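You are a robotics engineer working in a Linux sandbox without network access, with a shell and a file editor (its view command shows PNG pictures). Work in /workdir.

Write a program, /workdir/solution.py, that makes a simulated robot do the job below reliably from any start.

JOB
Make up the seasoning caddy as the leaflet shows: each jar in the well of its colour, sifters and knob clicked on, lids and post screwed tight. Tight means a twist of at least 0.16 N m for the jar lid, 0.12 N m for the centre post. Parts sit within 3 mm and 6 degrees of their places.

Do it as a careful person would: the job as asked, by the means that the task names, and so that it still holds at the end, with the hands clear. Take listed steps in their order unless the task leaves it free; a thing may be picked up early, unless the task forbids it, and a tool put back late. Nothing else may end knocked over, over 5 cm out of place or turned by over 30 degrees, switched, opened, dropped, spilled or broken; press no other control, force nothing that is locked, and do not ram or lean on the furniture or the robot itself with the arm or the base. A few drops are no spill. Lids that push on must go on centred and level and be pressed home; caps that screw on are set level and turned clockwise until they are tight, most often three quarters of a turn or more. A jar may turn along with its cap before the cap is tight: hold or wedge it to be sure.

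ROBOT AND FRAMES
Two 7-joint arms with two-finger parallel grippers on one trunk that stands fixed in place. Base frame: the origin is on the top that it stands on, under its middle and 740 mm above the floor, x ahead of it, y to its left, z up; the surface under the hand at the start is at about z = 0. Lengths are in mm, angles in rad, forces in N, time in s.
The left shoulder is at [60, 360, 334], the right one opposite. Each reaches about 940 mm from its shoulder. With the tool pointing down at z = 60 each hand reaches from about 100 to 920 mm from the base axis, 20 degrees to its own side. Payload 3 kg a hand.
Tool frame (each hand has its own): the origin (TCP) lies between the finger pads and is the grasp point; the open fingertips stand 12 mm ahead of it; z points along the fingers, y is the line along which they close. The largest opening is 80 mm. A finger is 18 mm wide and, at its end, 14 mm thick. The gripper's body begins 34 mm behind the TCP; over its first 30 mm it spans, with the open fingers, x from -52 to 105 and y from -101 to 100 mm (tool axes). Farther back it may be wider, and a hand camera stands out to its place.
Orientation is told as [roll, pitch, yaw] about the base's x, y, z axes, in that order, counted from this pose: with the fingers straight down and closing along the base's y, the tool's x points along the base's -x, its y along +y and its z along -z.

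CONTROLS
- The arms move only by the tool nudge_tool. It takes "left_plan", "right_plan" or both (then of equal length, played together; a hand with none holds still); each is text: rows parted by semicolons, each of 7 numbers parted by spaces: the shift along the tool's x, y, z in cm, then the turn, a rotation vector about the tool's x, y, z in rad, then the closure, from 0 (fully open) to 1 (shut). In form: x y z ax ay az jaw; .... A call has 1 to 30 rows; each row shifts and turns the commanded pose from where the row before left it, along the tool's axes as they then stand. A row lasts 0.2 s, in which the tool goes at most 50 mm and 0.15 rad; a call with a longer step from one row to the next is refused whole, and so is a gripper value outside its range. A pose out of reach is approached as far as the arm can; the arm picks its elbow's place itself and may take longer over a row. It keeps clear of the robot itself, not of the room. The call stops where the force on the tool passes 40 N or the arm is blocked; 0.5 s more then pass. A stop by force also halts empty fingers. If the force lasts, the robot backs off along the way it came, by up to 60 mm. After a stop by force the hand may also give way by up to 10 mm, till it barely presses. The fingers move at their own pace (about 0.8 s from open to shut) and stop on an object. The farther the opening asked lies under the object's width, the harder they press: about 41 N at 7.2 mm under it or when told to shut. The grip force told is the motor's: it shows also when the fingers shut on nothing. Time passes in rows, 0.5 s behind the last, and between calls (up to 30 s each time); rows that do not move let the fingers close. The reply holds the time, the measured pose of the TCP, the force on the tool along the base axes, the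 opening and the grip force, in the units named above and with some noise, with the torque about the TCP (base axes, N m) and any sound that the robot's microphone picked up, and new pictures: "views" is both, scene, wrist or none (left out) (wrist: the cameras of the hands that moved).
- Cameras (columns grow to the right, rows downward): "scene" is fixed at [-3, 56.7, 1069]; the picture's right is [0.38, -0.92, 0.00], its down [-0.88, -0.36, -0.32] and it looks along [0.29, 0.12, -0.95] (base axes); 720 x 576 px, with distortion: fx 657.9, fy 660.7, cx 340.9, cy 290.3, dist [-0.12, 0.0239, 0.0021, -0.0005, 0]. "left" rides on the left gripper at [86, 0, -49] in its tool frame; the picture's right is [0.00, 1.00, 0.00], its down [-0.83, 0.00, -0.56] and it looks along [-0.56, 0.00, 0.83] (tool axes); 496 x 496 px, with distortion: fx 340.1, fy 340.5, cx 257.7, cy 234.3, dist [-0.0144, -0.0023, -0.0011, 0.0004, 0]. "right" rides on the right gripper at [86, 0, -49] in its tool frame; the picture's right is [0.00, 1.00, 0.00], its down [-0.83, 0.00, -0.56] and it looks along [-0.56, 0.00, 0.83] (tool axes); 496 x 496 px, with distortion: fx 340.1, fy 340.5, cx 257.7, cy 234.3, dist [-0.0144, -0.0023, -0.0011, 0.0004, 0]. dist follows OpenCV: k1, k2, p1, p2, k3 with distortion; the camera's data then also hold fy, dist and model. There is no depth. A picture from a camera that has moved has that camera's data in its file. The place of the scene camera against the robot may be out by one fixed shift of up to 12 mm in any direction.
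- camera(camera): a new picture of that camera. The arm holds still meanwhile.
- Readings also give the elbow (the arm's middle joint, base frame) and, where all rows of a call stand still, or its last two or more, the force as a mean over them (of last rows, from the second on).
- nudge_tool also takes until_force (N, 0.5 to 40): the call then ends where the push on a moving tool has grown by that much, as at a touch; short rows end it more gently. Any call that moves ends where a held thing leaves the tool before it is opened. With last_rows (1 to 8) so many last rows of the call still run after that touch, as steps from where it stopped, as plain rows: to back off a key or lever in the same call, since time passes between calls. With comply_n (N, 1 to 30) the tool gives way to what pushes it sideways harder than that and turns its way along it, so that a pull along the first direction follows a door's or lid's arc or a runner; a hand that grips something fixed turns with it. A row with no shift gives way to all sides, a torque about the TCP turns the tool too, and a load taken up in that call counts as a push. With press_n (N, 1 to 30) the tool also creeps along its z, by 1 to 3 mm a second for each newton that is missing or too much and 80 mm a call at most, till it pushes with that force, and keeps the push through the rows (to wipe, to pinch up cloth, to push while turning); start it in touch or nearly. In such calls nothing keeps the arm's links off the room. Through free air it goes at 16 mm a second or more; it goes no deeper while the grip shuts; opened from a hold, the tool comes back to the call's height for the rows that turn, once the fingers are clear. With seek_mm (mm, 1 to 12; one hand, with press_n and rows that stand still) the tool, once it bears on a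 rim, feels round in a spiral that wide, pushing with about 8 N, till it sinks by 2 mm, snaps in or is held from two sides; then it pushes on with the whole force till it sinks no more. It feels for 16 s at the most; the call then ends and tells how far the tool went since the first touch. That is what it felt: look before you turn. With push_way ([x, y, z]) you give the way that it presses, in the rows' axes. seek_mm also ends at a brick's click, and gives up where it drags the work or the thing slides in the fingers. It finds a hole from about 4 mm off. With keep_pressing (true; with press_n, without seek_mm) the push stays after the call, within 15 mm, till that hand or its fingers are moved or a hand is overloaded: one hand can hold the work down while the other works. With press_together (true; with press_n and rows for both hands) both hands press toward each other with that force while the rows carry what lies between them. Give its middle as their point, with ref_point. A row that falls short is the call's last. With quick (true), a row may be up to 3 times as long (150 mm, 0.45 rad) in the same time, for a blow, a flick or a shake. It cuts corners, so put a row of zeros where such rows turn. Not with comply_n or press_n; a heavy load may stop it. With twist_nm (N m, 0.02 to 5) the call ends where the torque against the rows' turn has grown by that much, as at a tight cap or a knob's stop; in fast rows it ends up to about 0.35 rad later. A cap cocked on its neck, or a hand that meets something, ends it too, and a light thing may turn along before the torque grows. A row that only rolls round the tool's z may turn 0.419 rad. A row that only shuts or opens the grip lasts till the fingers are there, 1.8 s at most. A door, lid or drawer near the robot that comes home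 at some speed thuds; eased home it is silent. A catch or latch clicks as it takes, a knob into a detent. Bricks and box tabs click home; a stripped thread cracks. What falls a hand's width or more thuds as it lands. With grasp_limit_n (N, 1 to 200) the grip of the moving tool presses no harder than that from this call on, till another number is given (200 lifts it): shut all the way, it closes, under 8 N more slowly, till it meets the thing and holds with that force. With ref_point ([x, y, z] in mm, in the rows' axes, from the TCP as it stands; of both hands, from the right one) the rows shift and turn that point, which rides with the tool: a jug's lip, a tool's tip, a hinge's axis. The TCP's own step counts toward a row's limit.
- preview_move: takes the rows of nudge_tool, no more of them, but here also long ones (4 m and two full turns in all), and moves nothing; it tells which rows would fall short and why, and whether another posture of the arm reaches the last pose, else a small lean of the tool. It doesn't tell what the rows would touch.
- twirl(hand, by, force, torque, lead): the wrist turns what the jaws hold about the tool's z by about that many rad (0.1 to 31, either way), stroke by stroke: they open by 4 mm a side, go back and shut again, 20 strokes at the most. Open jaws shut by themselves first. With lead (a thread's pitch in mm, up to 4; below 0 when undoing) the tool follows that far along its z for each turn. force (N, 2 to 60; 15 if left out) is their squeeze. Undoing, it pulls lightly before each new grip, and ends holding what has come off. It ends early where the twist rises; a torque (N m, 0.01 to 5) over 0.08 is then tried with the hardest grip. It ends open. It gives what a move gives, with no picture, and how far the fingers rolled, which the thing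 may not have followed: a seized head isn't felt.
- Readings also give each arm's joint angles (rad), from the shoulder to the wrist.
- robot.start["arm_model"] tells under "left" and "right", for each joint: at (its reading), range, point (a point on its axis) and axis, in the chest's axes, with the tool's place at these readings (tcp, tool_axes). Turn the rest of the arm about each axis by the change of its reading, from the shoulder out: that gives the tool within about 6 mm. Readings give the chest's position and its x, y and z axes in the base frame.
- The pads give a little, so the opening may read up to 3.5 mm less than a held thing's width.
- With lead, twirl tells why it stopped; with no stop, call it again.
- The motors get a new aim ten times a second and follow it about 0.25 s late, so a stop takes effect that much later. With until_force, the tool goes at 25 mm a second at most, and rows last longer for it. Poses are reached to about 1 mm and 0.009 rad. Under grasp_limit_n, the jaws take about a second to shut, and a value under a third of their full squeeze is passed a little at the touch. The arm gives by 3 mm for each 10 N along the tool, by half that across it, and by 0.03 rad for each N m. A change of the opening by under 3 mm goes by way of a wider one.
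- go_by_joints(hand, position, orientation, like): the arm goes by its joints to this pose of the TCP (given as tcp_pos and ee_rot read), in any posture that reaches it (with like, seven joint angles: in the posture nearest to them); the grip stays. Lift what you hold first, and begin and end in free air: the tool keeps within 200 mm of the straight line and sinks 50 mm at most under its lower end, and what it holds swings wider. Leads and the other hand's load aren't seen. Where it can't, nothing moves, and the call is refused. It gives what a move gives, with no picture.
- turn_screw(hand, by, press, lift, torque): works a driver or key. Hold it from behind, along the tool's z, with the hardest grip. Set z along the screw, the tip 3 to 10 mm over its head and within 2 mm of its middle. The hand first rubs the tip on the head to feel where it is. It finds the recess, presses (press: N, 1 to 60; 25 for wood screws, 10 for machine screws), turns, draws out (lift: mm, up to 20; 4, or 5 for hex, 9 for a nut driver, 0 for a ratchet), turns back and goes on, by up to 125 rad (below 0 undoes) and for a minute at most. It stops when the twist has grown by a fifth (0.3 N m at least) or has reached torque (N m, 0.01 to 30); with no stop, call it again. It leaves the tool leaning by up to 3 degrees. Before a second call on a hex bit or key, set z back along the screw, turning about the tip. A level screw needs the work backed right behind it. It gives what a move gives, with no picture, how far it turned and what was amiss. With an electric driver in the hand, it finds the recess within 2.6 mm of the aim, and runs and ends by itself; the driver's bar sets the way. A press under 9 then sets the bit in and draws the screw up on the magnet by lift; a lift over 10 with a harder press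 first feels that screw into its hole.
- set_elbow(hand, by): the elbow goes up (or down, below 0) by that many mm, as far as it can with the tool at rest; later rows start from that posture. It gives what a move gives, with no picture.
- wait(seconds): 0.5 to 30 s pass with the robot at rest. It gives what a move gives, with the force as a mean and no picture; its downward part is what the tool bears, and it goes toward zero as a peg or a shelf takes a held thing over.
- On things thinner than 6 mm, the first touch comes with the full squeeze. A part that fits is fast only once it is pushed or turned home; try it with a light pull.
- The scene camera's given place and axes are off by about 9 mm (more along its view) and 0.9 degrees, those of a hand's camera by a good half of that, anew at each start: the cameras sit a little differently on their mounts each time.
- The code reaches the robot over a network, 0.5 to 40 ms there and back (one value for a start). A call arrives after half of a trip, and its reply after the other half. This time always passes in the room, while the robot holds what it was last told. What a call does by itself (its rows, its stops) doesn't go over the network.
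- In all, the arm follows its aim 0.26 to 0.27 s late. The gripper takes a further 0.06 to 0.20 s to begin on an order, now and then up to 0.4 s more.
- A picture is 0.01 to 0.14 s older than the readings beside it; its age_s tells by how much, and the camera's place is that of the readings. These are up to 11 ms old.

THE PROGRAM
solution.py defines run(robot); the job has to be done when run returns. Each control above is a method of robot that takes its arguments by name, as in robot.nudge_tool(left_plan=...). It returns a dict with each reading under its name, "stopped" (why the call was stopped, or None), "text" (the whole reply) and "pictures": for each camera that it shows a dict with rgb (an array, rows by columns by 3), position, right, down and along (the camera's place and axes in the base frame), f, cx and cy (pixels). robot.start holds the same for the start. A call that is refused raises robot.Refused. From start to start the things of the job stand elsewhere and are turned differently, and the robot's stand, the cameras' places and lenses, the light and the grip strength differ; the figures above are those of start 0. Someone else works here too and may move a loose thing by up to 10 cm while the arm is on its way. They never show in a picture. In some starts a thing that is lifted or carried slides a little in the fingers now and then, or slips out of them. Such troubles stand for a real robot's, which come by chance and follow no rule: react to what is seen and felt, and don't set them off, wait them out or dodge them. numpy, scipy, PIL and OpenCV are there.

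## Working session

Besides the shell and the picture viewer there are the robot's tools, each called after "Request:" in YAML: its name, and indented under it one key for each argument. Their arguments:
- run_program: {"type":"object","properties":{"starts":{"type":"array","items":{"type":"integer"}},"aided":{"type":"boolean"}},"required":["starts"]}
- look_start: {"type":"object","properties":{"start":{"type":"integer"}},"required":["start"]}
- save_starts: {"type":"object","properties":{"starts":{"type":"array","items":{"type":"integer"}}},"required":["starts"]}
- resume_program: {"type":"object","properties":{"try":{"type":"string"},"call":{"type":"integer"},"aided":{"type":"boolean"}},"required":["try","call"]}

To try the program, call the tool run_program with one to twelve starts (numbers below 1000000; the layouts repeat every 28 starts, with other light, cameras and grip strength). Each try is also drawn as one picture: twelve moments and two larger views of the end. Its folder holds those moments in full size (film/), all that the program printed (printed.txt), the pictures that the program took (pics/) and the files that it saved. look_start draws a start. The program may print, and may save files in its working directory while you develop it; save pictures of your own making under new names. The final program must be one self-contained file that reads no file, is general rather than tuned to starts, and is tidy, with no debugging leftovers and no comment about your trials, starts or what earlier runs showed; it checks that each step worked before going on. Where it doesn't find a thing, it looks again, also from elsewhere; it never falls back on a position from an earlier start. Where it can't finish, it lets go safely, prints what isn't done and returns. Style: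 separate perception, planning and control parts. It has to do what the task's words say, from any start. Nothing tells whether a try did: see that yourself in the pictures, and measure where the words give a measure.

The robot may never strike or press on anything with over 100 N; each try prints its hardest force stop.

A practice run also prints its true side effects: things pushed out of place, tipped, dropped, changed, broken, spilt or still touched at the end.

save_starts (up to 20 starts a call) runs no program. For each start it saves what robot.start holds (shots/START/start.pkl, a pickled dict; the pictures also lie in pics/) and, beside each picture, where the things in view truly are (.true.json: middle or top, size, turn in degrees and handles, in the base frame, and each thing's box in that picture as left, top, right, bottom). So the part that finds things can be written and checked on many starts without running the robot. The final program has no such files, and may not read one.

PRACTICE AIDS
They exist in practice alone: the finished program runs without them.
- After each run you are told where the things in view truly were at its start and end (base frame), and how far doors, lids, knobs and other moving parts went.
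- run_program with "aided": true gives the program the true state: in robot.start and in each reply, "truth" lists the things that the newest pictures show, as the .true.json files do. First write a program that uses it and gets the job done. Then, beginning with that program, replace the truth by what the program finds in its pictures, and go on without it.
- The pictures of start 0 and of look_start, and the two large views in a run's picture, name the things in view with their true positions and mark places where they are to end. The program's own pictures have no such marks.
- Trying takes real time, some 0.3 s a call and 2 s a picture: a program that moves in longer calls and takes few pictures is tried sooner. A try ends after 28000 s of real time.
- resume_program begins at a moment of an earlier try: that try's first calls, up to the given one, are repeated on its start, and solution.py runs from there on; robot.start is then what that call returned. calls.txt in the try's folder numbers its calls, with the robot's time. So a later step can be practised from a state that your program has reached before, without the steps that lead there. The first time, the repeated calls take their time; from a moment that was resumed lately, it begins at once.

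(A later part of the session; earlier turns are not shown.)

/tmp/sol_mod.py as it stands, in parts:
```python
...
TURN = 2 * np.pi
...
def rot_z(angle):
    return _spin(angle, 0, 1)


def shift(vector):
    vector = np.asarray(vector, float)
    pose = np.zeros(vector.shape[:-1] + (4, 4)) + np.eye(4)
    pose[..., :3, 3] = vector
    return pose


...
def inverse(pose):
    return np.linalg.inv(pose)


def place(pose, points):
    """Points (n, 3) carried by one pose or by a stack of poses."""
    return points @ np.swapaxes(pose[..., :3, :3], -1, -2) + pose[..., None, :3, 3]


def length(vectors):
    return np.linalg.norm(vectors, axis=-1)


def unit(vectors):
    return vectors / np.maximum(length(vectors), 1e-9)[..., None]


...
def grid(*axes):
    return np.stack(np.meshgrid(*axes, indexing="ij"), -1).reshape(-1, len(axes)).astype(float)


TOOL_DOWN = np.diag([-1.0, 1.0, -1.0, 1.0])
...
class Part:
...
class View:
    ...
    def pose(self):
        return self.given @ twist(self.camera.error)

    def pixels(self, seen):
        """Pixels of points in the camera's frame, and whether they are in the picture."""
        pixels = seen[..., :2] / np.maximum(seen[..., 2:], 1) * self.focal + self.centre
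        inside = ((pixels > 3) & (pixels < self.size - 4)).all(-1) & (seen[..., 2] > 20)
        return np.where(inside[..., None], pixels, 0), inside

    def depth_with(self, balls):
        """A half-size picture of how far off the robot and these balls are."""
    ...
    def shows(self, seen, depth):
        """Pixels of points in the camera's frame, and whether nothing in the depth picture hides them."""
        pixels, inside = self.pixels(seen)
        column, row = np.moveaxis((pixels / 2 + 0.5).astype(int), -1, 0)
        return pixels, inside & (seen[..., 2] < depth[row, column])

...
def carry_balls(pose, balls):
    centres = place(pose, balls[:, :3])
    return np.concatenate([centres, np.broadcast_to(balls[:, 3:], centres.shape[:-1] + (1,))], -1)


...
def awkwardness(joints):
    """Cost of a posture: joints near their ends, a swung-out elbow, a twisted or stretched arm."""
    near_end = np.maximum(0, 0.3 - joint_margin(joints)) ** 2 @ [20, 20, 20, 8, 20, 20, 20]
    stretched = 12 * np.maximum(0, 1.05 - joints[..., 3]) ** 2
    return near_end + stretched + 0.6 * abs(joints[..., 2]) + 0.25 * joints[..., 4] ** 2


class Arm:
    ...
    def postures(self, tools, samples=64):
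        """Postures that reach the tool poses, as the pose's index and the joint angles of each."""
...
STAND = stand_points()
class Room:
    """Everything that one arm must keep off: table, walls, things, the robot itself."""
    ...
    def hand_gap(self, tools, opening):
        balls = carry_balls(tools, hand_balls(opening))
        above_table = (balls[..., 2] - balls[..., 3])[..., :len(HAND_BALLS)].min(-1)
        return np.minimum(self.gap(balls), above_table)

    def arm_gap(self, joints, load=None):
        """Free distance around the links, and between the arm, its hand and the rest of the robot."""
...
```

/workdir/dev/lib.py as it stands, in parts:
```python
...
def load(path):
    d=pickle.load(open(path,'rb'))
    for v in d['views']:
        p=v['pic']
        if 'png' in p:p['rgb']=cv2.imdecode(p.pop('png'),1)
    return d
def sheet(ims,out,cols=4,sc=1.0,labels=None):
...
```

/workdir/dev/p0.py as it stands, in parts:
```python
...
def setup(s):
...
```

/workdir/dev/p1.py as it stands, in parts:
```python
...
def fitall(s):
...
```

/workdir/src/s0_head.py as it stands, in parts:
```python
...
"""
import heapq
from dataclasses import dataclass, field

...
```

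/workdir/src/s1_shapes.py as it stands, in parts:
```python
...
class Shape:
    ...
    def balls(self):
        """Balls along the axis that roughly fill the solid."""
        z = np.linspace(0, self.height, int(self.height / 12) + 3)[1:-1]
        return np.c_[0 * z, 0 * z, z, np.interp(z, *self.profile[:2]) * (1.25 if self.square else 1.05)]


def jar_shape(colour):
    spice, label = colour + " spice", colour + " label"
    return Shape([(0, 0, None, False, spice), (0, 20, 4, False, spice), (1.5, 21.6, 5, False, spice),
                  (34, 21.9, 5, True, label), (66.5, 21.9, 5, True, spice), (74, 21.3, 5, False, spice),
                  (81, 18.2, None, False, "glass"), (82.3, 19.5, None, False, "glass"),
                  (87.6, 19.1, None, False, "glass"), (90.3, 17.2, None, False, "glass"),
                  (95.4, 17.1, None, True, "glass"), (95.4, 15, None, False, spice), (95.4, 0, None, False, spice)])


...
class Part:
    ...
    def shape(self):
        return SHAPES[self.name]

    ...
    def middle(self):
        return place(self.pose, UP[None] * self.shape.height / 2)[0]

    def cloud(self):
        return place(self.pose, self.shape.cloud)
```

View /workdir/dev/m.jpg

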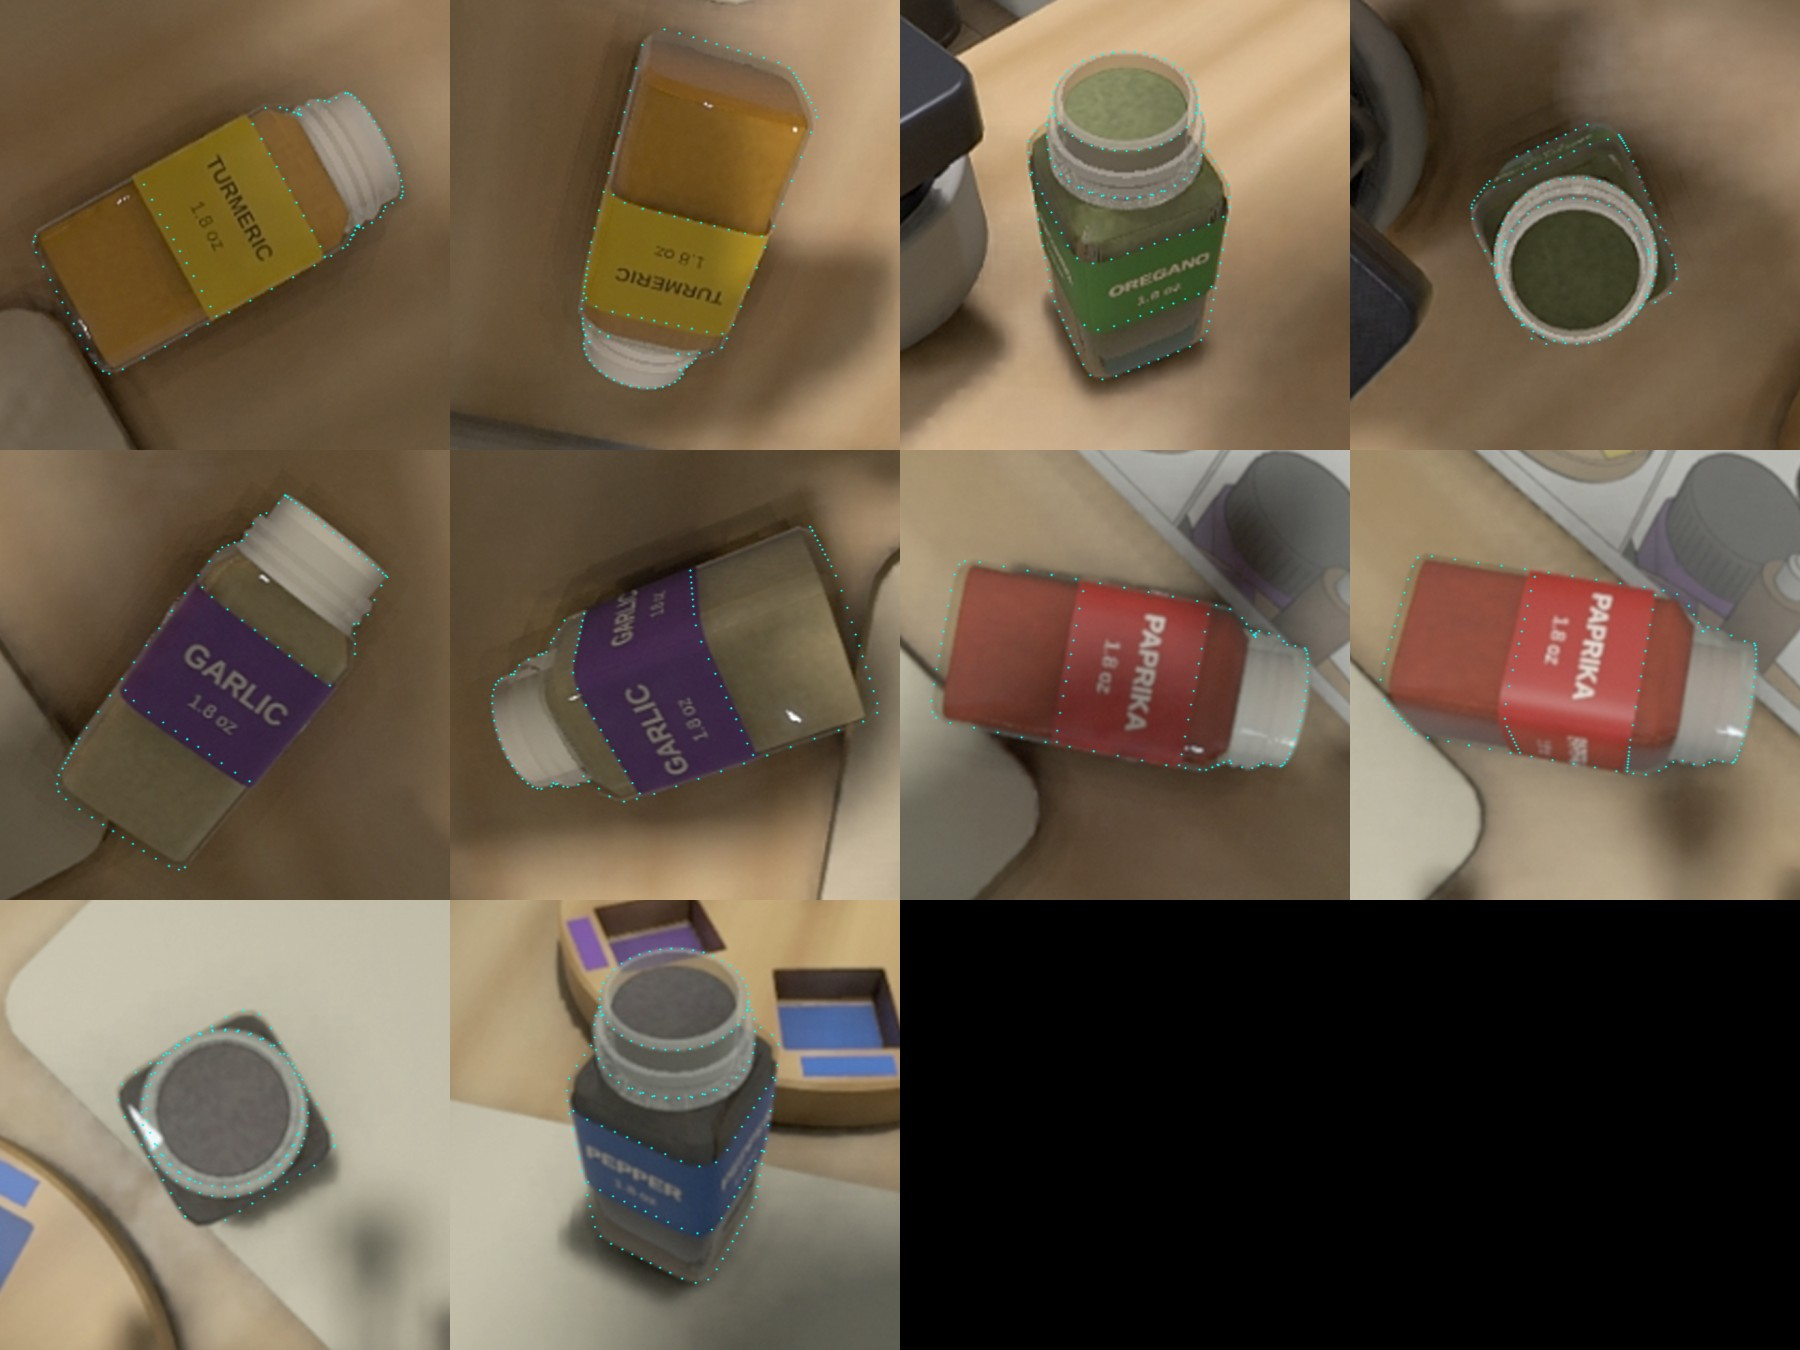

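```bash
cd /workdir; sed -i 's/(34, 21.9, 5, True, label), (66.5, 21.9/(33, 21.9, 5, True, label), (66.3, 21.9/' src/s1_shapes.py; cat > dev/p4.py <<'E'
from dev.p1 import *
S={};POSES={}
def feat(v):
    c=np.log(cv2.GaussianBlur(v.rgb.astype(np.float32),(0,0),.7)+4);return np.dstack([c[...,0]-c[...,1],c[...,2]-c[...,1],np.log(cv2.GaussianBlur(v.rgb.astype(np.float32),(0,0),.7).mean(2)+4)])
def samp(v,F,pts,depth):
    px,ok=v.shows(place(inverse(v.pose),pts),depth);px=np.round(px[ok]).astype(int);return F[px[:,1],px[:,0]]
for s in FILES:
    d,cams,V,P=fitall(s);POSES[s]=([(p.name,p.pose,p.sup,p.t) for p in P],{h:c.error for h,c in cams.items()})
    if s in(6,13):V=V[:16]
    y0=[p for p in P if p.name=='caddy'][0].pose[1,3]
    pts=np.concatenate([p.cloud() for p in P]);tree=cKDTree(pts[:,:2])
    g=grid(np.arange(140,450,6),np.arange(y0-560,y0+560,6),[0]);g=g[tree.query(g[:,:2])[0]>25]
    dy=abs(g[:,1]-y0);dx=abs(g[:,0]-310)
    fl={'wood':g[(dx>135)|(dy>480)],'teal':g[(dx<85)&(abs(dy-295)<130)&(g[:,1]<y0)]+[0,0,8],'beige':g[(dx<85)&(abs(dy-295)<130)&(g[:,1]>y0)]+[0,0,8]}
    for h,c in cams.items():
        vs=[v for v in V if v.camera is c];Fs=[feat(v) for v in vs]
        allb=np.concatenate([carry_balls(p.pose,p.shape.balls()) for p in P]+[np.c_[STAND[::9],np.full(len(STAND[::9]),25)]])
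        Ds=[v.depth_with(allb) for v in vs]
        w=np.concatenate([samp(v,F,fl['wood'],D) for v,F,D in zip(vs,Fs,Ds) if v.tag in('survey','side')]);cast=np.median(w,0);lev=np.percentile(w[:,2],90)
        print(s,h,cast,round(lev,2),end=' | ');cast[2]=lev
        for v,F,D in zip(vs,Fs,Ds):
            for k,q in fl.items():S.setdefault(k,[]).append(samp(v,F,q[::3],D)-cast)
            for p in P:
                if p.sup<.55 or length(p.middle-v.pose[:3,3])>600:continue
                sh=p.shape;W=place(p.pose,sh.points);f=(unit(sh.areas@p.pose[:3,:3].T)*unit(v.pose[:3,3]-W)).sum(1)*length(sh.areas)
                keep=np.random.rand(len(f))<f/60
                if not v.shows(place(inverse(v.pose),p.middle[None]),v.robot_depth)[1][0]:continue
                D2=v.depth_with(np.concatenate([carry_balls(q.pose,q.shape.balls()) for q in P if q is not p and q.name!='caddy']))
                for m in set(sh.materials):S.setdefault(str(m),[]).append(samp(v,F,W[keep&(sh.materials==m)],D2)-cast)
S={k:np.concatenate(v) for k,v in S.items()};pickle.dump((S,POSES),open('dev/colours.pkl','wb'))
E
time python3 -m dev.p4; python3 - <<'E'
import pickle,numpy as np,cv2
S,_=pickle.load(open('/workdir/dev/colours.pkl','rb'))
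ims=[]
for k in sorted(S):
    x=S[k];im=np.zeros((200,400,3),np.uint8)
    for j,(a,b,ra,rb) in enumerate(((0,1,(-1.2,1.2),(-1.2,1.4)),(0,2,(-1.2,1.2),(-2.8,1)))):
        for ch,key in((2,x),(0,np.concatenate([S['wood'],S['teal'],S['beige']]))):
            H=np.histogram2d(key[:,b],key[:,a],100,[rb,ra])[0][::-1];H=np.uint8(255*(H/H.max())**.4);im[:,j*200:j*200+200,ch]=cv2.resize(H,(200,200),interpolation=0)
            if ch==2:im[:,j*200:j*200+200,1]=im[:,j*200:j*200+200,2]
    cv2.putText(im,k,(3,14),0,.5,(255,255,255),1);cv2.rectangle(im,(0,0),(399,199),(90,90,90));ims.append(im)
while len(ims)%4:ims.append(ims[0]*0)
cv2.imwrite('/workdir/dev/m.jpg',np.vstack([np.hstack(ims[i:i+4]) for i in range(0,len(ims),4)]))
E
```

```text
22 left [ 0.22 -0.3   4.74] 4.95 | 22 right [ 0.26 -0.32  4.86] 5.02 | 13 left [ 0.24 -0.37  4.47] 5.08 | 13 right [ 0.22 -0.35  4.83] 4.99 | 6 left [ 0.22 -0.4   4.71] 4.94 | 6 right [ 0.18 -0.36  4.83] 4.98 | 7 left [ 0.29 -0.39  5.1 ] 5.3 | 7 right [ 0.21 -0.28  4.99] 5.14 | 3 left [ 0.23 -0.42  4.87] 5.1 | 3 right [ 0.23 -0.39  4.84] 4.95 | 11 left [ 0.24 -0.37  5.06] 5.33 | 11 right [ 0.22 -0.33  4.83] 5.12 | 21 left [ 0.22 -0.36  4.79] 4.97 | 21 right [ 0.19 -0.32  4.7 ] 4.82 | 10 left [ 0.16 -0.33  4.79] 5.02 | 10 right [ 0.22 -0.35  4.89] 5.03 | 0 left [ 0.24 -0.38  4.81] 5.04 | 0 right [ 0.23 -0.35  4.91] 5.04 | 27 left [ 0.24 -0.39  4.74] 4.94 | 27 right [ 0.22 -0.36  4.77] 4.93 | 8 left [ 0.25 -0.38  4.66] 4.98 | 8 right [ 0.23 -0.33  4.99] 5.17 | 18 left [ 0.25 -0.39  5.  ] 5.25 | 18 right [ 0.23 -0.37  4.99] 5.12 | 
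real	1m24.568s
user	1m38.421s
sys	0m5.692s
```

View /workdir/dev/m.jpg

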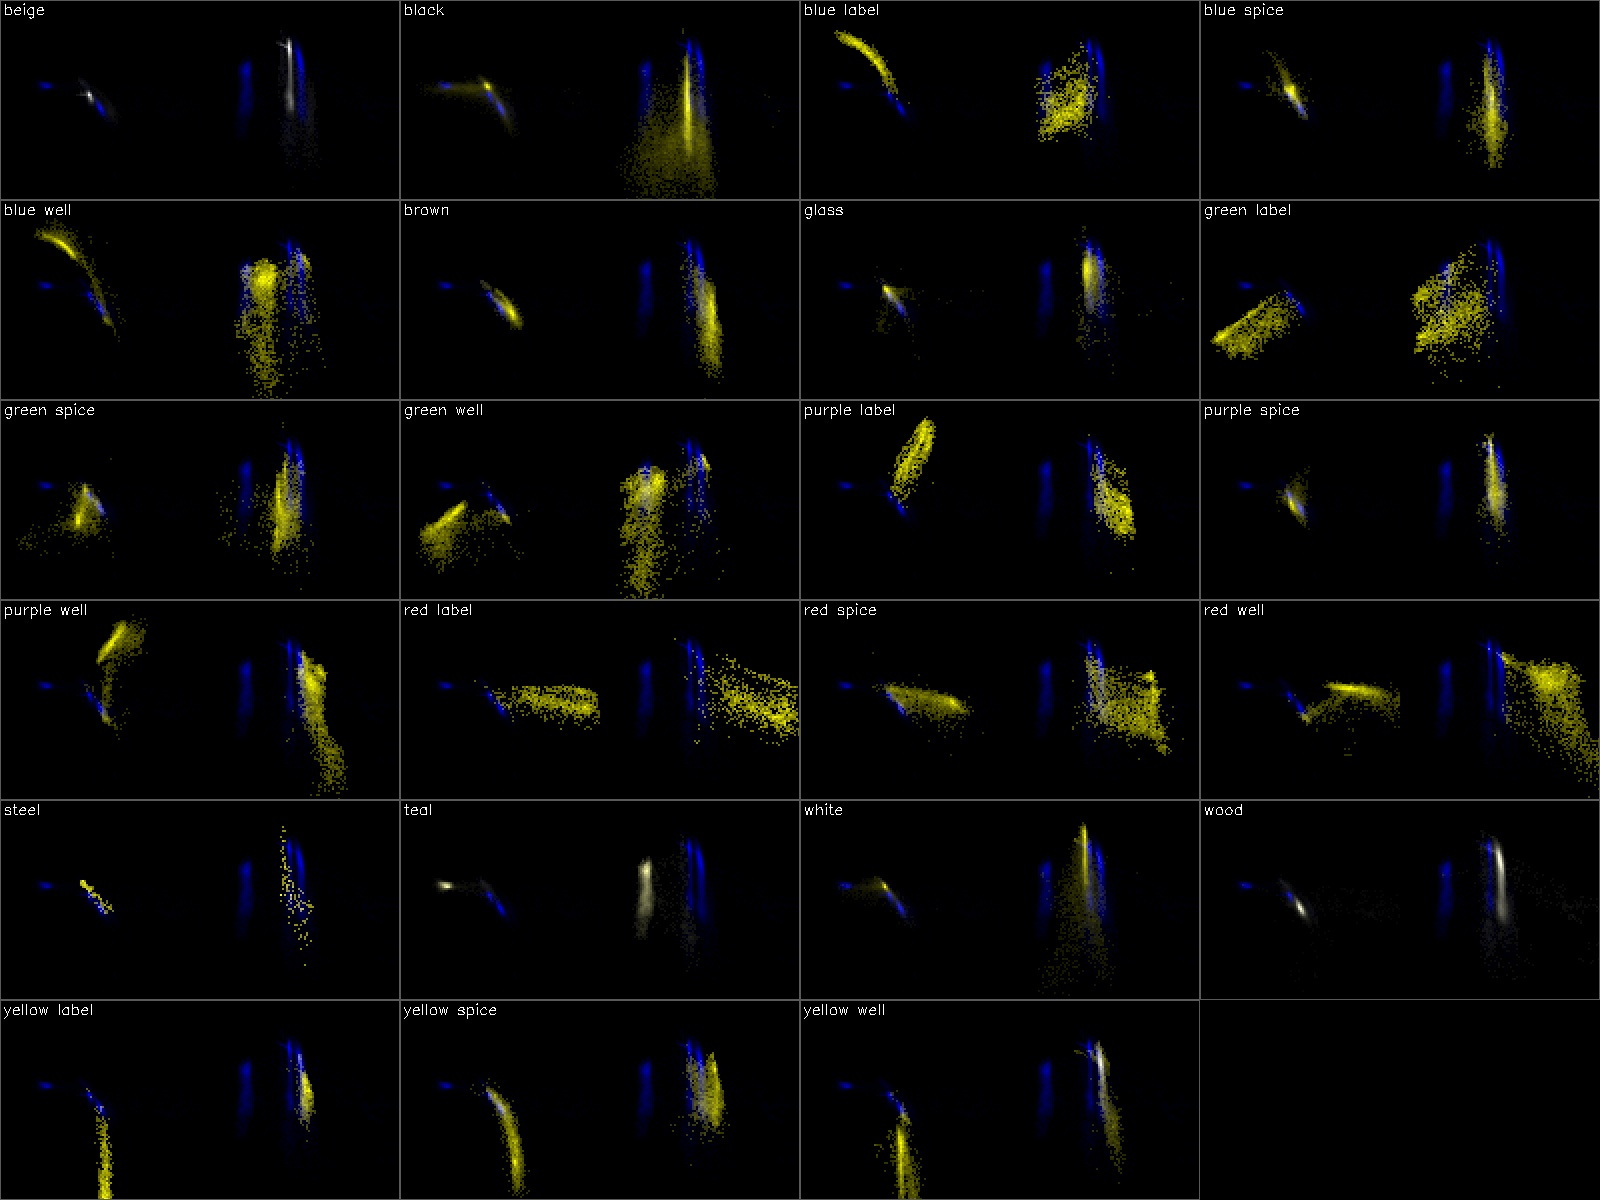

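```bash
cd /workdir; cat > src/s2b_colour.py <<'E'


# ======================================================================================================
# Perception: colours
# ======================================================================================================

# Hue (degrees) and saturation in the plane of log(R/G), log(B/G); their scatter along and across; the log
# of the brightness against the surroundings, and its scatter.
MATERIALS = {
}
FLOORS = ("wood", "beige", "teal")


def tint(material):
    hue, saturation = MATERIALS[material][:2]
    return saturation * np.array([np.cos(np.radians(hue)), np.sin(np.radians(hue))])


def chroma(rgb):
    logs = np.log(cv2.GaussianBlur(rgb.astype(np.float32), (0, 0), 0.7) + 4)
    return logs[..., ::2] - logs[..., 1:2]


def colour_cast(views):
    """How far a camera's colours are off, going by the table's wood."""
    hues = np.concatenate([chroma(view.rgb)[::6, ::6].reshape(-1, 2) for view in views]) - tint("wood")
    cast = np.zeros(2)
    for reach in (0.14, 0.1, 0.08, 0.06, 0.06):
        cast = np.r_[hues[length(hues - cast) < reach], [cast]].mean(0)
    return cast


@lru_cache(maxsize=40)
def colour_features(view):
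    """Chroma, and brightness against the surroundings, for every second pixel."""
    pose = view.pose
    distance = np.clip(pose[2, 3] / max(-pose[2, 2], 0.3), 160, 600)
    grey = cv2.GaussianBlur(view.rgb, (0, 0), 0.7)[::2, ::2].mean(2)
    around = cv2.medianBlur(np.uint8(grey), 2 * int(28 * view.focal[0] / distance) + 1)
    hues = chroma(view.rgb)[::2, ::2] - view.camera.cast
    return np.dstack([hues, np.log((grey + 4) / (around + 4.0))]).astype(np.float32)
E
sed -i 's/^import heapq/import heapq/; s/^from dataclasses import dataclass, field/from dataclasses import dataclass, field\nfrom functools import lru_cache/' src/s0_head.py
cat > dev/p5.py <<'E'
from dev.p0 import *
_,POSES=pickle.load(open('dev/colours.pkl','rb'))
def known(s):
    d,cams,V=setup(s);P=[]
    for h,c in cams.items():c.error=POSES[s][1][h]
    for n,pose,sup,t in POSES[s][0]:p=Part(n,pose);p.sup=sup;p.t=t;P.append(p)
    if s in(6,13):V=V[:16]
    return d,cams,V,P
if __name__=='__main__':
  MATERIALS['wood']=(-57,0.42);S={}
  def samp(v,F,pts,depth):
    px,ok=v.shows(place(inverse(v.pose),pts),depth);px=np.round(px[ok]/2).astype(int);return F[px[:,1],px[:,0]]
  for s in FILES:
    d,cams,V,P=known(s)
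    for c in cams.values():c.cast=colour_cast([v for v in V if v.camera is c and v.tag in('side','survey')]);print(c.cast,end='')
    y0=[p for p in P if p.name=='caddy'][0].pose[1,3]
    pts=np.concatenate([p.cloud() for p in P]);tree=cKDTree(pts[:,:2])
    g=grid(np.arange(140,450,6),np.arange(y0-500,y0+560,6),[0]);g=g[tree.query(g[:,:2])[0]>8]
    dy=abs(g[:,1]-y0);dx=abs(g[:,0]-310)
    fl={'wood':g[(dx>135)|(dy>480)],'teal':g[(dx<85)&(abs(dy-295)<130)&(g[:,1]<y0)]+[0,0,8],'beige':g[(dx<85)&(abs(dy-295)<130)&(g[:,1]>y0)]+[0,0,8]}
    allb=np.concatenate([carry_balls(p.pose,p.shape.balls()) for p in P]+[np.c_[STAND[::9],np.full(len(STAND[::9]),25)]])
    for v in V[2:]:
        F=colour_features(v);D=v.depth_with(allb)
        for k,q in fl.items():S.setdefault(k,[]).append(samp(v,F,q[::3],D))
        for p in P:
            if p.sup<.55 or length(p.middle-v.pose[:3,3])>600:continue
            sh=p.shape;W=place(p.pose,sh.points);f=(unit(sh.areas@p.pose[:3,:3].T)*unit(v.pose[:3,3]-W)).sum(1)*length(sh.areas)
            keep=np.random.rand(len(f))<f/60
            if not v.shows(place(inverse(v.pose),p.middle[None]),v.robot_depth)[1][0]:continue
            D2=v.depth_with(np.concatenate([carry_balls(q.pose,q.shape.balls()) for q in P if q is not p and q.name!='caddy']))
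            for m in set(sh.materials):S.setdefault(str(m),[]).append(samp(v,F,W[keep&(sh.materials==m)],D2))
  S={k:np.concatenate(v) for k,v in S.items()};pickle.dump(S,open('dev/S.pkl','wb'));print()
  for k in sorted(S):
    x=S[k]
    if 'well' in k:x=x[length(x[:,:2]-[.25,-.4])>.25]
    m=np.median(x,0);e=unit(m[:2]);a=x[:,:2]@e;b=x[:,:2]@[-e[1],e[0]];sd=lambda y:np.diff(np.percentile(y,[16,84]))[0]/2
    print(f'"{k}": ({np.degrees(np.arctan2(m[1],m[0])):.0f}, {length(m[:2]):.2f}, {sd(a):.2f}, {sd(b):.3f}, {m[2]:.2f}, {sd(x[:,2]):.2f}),',len(x))
E
python3 -m dev.p5
```

```text
[-0.01  0.05][0.03 0.03][ 0.01 -0.03][-0.01 -0.01][ 0.   -0.06][-0.04 -0.01][ 0.07 -0.04][-0.02  0.08][ 0.   -0.06][-0.   -0.04][ 0.02 -0.04][-0.01  0.01][-0.01 -0.02][-0.04  0.04][-0.07  0.02][-0.    0.01][ 0.01 -0.02][-0.    0.01][ 0.01 -0.04][-0.01  0.  ][ 0.02 -0.03][0.   0.02][ 0.03 -0.04][-0.   -0.01]
"beige": (-62, 0.22, 0.03, 0.009, 0.02, 0.07), 40457
"black": (-49, 0.11, 0.06, 0.054, -0.64, 0.47), 18011
"blue label": (114, 0.41, 0.23, 0.089, -0.47, 0.33), 1331
"blue spice": (-50, 0.19, 0.08, 0.043, -0.67, 0.42), 2895
"blue well": (113, 0.50, 0.13, 0.061, -0.30, 0.27), 2992
"brown": (-48, 0.52, 0.10, 0.033, -0.74, 0.34), 3457
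"glass": (-59, 0.17, 0.07, 0.027, 0.04, 0.41), 3286
"green label": (-122, 0.78, 0.27, 0.177, -0.41, 0.40), 1556
"green spice": (-88, 0.43, 0.17, 0.088, -0.43, 0.38), 2818
"green well": (-126, 0.68, 0.21, 0.083, -0.46, 0.30), 2807
"purple label": (41, 0.55, 0.27, 0.132, -0.52, 0.34), 1327
"purple spice": (-65, 0.34, 0.09, 0.038, -0.05, 0.39), 3051
"purple well": (51, 0.64, 0.16, 0.060, -0.33, 0.23), 2885
"red label": (-16, 1.02, 0.34, 0.110, -0.45, 0.39), 1023
"red spice": (-22, 0.70, 0.30, 0.093, -0.41, 0.40), 2265
"red well": (-8, 0.88, 0.20, 0.057, -0.31, 0.20), 2854
"steel": (-49, 0.14, 0.16, 0.022, -0.36, 0.51), 102
"teal": (-170, 0.42, 0.03, 0.023, 0.01, 0.04), 42030
"white": (-61, 0.09, 0.04, 0.014, 0.45, 0.39), 11735
"wood": (-57, 0.42, 0.05, 0.014, 0.03, 0.08), 54130
"yellow label": (-79, 1.56, 0.41, 0.081, -0.19, 0.24), 1048
"yellow spice": (-64, 0.85, 0.39, 0.093, -0.23, 0.31), 2533
"yellow well": (-76, 1.02, 0.28, 0.055, -0.04, 0.23), 2745
```

```bash
cd /workdir; cat > dev/p6.py <<'E'
from dev.p5 import *
d,cams,V,P=known(10);print([t for t in d['truth'] if 'leaflet' in t['name'] or 'board' in t['name']])
ims=[]
a=np.radians(65);L=291
C=np.array([[0,-210,0],[0,210,0],[L*np.cos(a),210,L*np.sin(a)],[L*np.cos(a),-210,L*np.sin(a)]])+[499.5,479,1]
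B=np.array([[0,-210,0],[0,210,0],[193,210,0],[193,-210,0]])+[499.5,479,0]
for v in V[:16]:
    im=v.rgb.copy();n=0
    for Q,c in((C,(255,0,0)),(B,(0,255,255))):
        pts=np.concatenate([np.linspace(p,q,30) for p,q in zip(Q,np.roll(Q,-1,0))]);px,ok=v.pixels(place(inverse(v.pose),pts));n+=ok.sum()
        for u in px[ok]:cv2.circle(im,tuple(np.round(u).astype(int)),1,c,-1)
    if n>70:ims.append(im)
sheet(ims[:6],'dev/m.jpg',3,1.1)
E
python3 -m dev.p6
```

```text
[{'name': 'seasoning caddy leaflet', 'centre': [596.0, 479.0, 133.0], 'size': [420.0, 193.0, 265.0], 'yaw': -90.0, 'tilt': 0, 'foot_top_z': [0.0, 265.0]}]
```

View /workdir/dev/m.jpg

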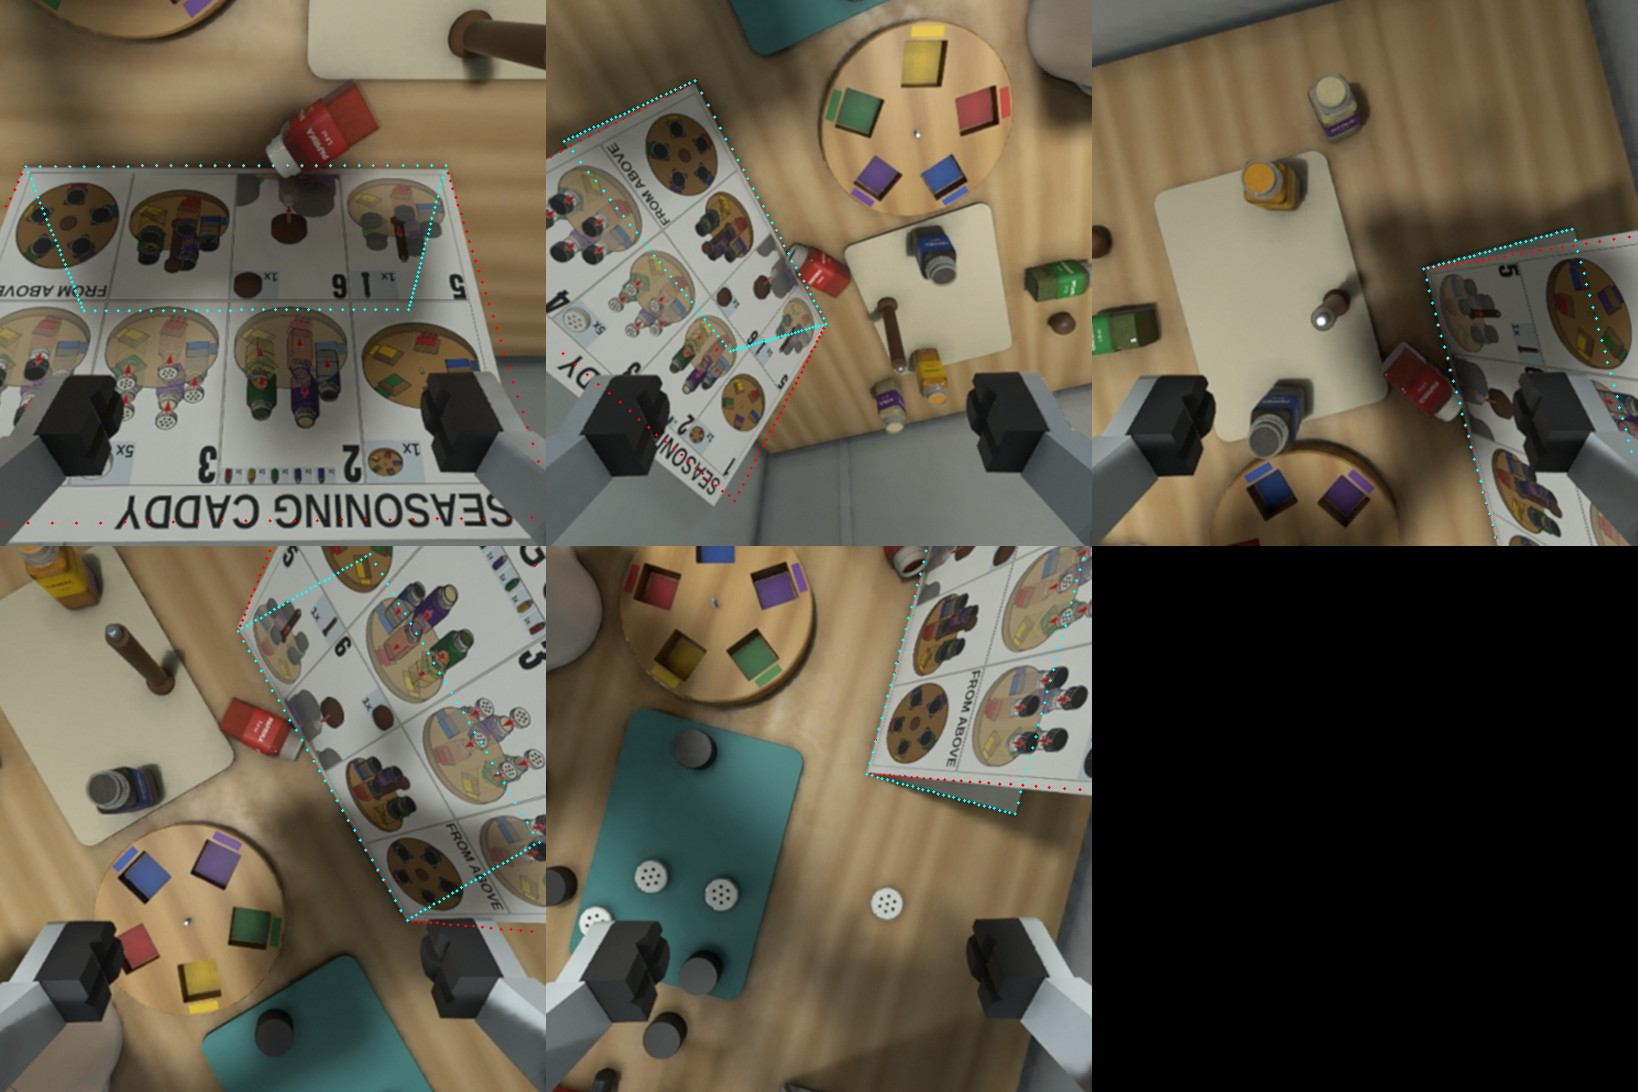

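```bash
cd /workdir; python3 - <<'E'
from dev.lib import *
room=Room('left',np.zeros((0,3)),(800,2000,-2000),None)
for z in (76,112,175):
  for r in (180,200,220,240,260,280,300):
    yaw=np.arange(24)*TURN/24
    T=shift([60+r,360,z])@rot_z(yaw)@TOOL_DOWN
    i,q=room.arm.postures(T,128);g=room.arm_gap(q) if len(q) else np.zeros(0);hg=room.hand_gap(T,50)
    ok=(g>0)&(hg[i]>0);c=awkwardness(q)
    if not ok.any():print(z,r,'none',len(q),g.max() if len(q) else '');continue
    b=np.flatnonzero(ok)[c[ok].argmin()];print(z,r,'yaws',len(set(i[ok])),'cost %.2f'%c[b],q[b],'gap %.0f'%g[b])
E
```

```text
76 180 yaws 23 cost 2.57 [ 0.93  0.13 -1.16  2.91 -2.56 -0.22 -2.89] gap 14
76 200 yaws 24 cost 2.30 [ 0.99  0.21 -1.27  2.89 -2.32 -0.27  1.28] gap 24
76 220 yaws 24 cost 2.12 [ 0.92  0.25 -1.17  2.83 -2.3  -0.31 -0.28] gap 33
76 240 yaws 24 cost 2.08 [-0.83  0.28  1.06  2.76  2.33 -0.34 -0.05] gap 33
76 260 yaws 24 cost 2.15 [-0.72  0.3   0.91  2.68  2.41 -0.36 -2.54] gap 33
76 280 yaws 24 cost 1.70 [-1.86  0.4   1.49  2.96 -1.25  0.43  1.1 ] gap 24
76 300 yaws 24 cost 1.44 [-1.72  0.27  1.42  2.93 -1.04  0.32  1.5 ] gap 26
112 180 yaws 23 cost 3.78 [-1.17 -0.14  1.02  2.89 -2.78 -0.35 -0.5 ] gap 0
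112 200 yaws 24 cost 2.85 [-1.55 -0.23  1.33  2.86 -2.54 -0.4   0.52] gap 9
112 220 yaws 24 cost 2.98 [ 1.73 -0.25 -1.53  2.8   2.5  -0.43  1.59] gap 27
112 240 yaws 24 cost 3.00 [ 1.21  0.23 -1.39  2.73 -2.57 -0.43  0.61] gap 33
112 260 yaws 24 cost 3.06 [-1.06  0.25  1.22  2.66  2.58 -0.46  1.45] gap 25
112 280 yaws 24 cost 1.72 [ 1.   -0.65 -1.37  3.   -1.19  0.69 -0.28] gap 30
112 300 yaws 24 cost 1.28 [ 0.8  -0.31 -1.02  3.   -0.72  0.4   0.48] gap 33
175 180 none 0 
175 200 none 0 
175 220 none 0 
175 240 none 0 
175 260 none 0 
175 280 yaws 23 cost 1.50 [ 0.86 -0.98 -1.13  3.   -1.05  1.04  1.23] gap 24
175 300 yaws 24 cost 1.03 [ 0.53 -0.57 -0.68  3.   -0.56  0.69 -0.14] gap 33
```

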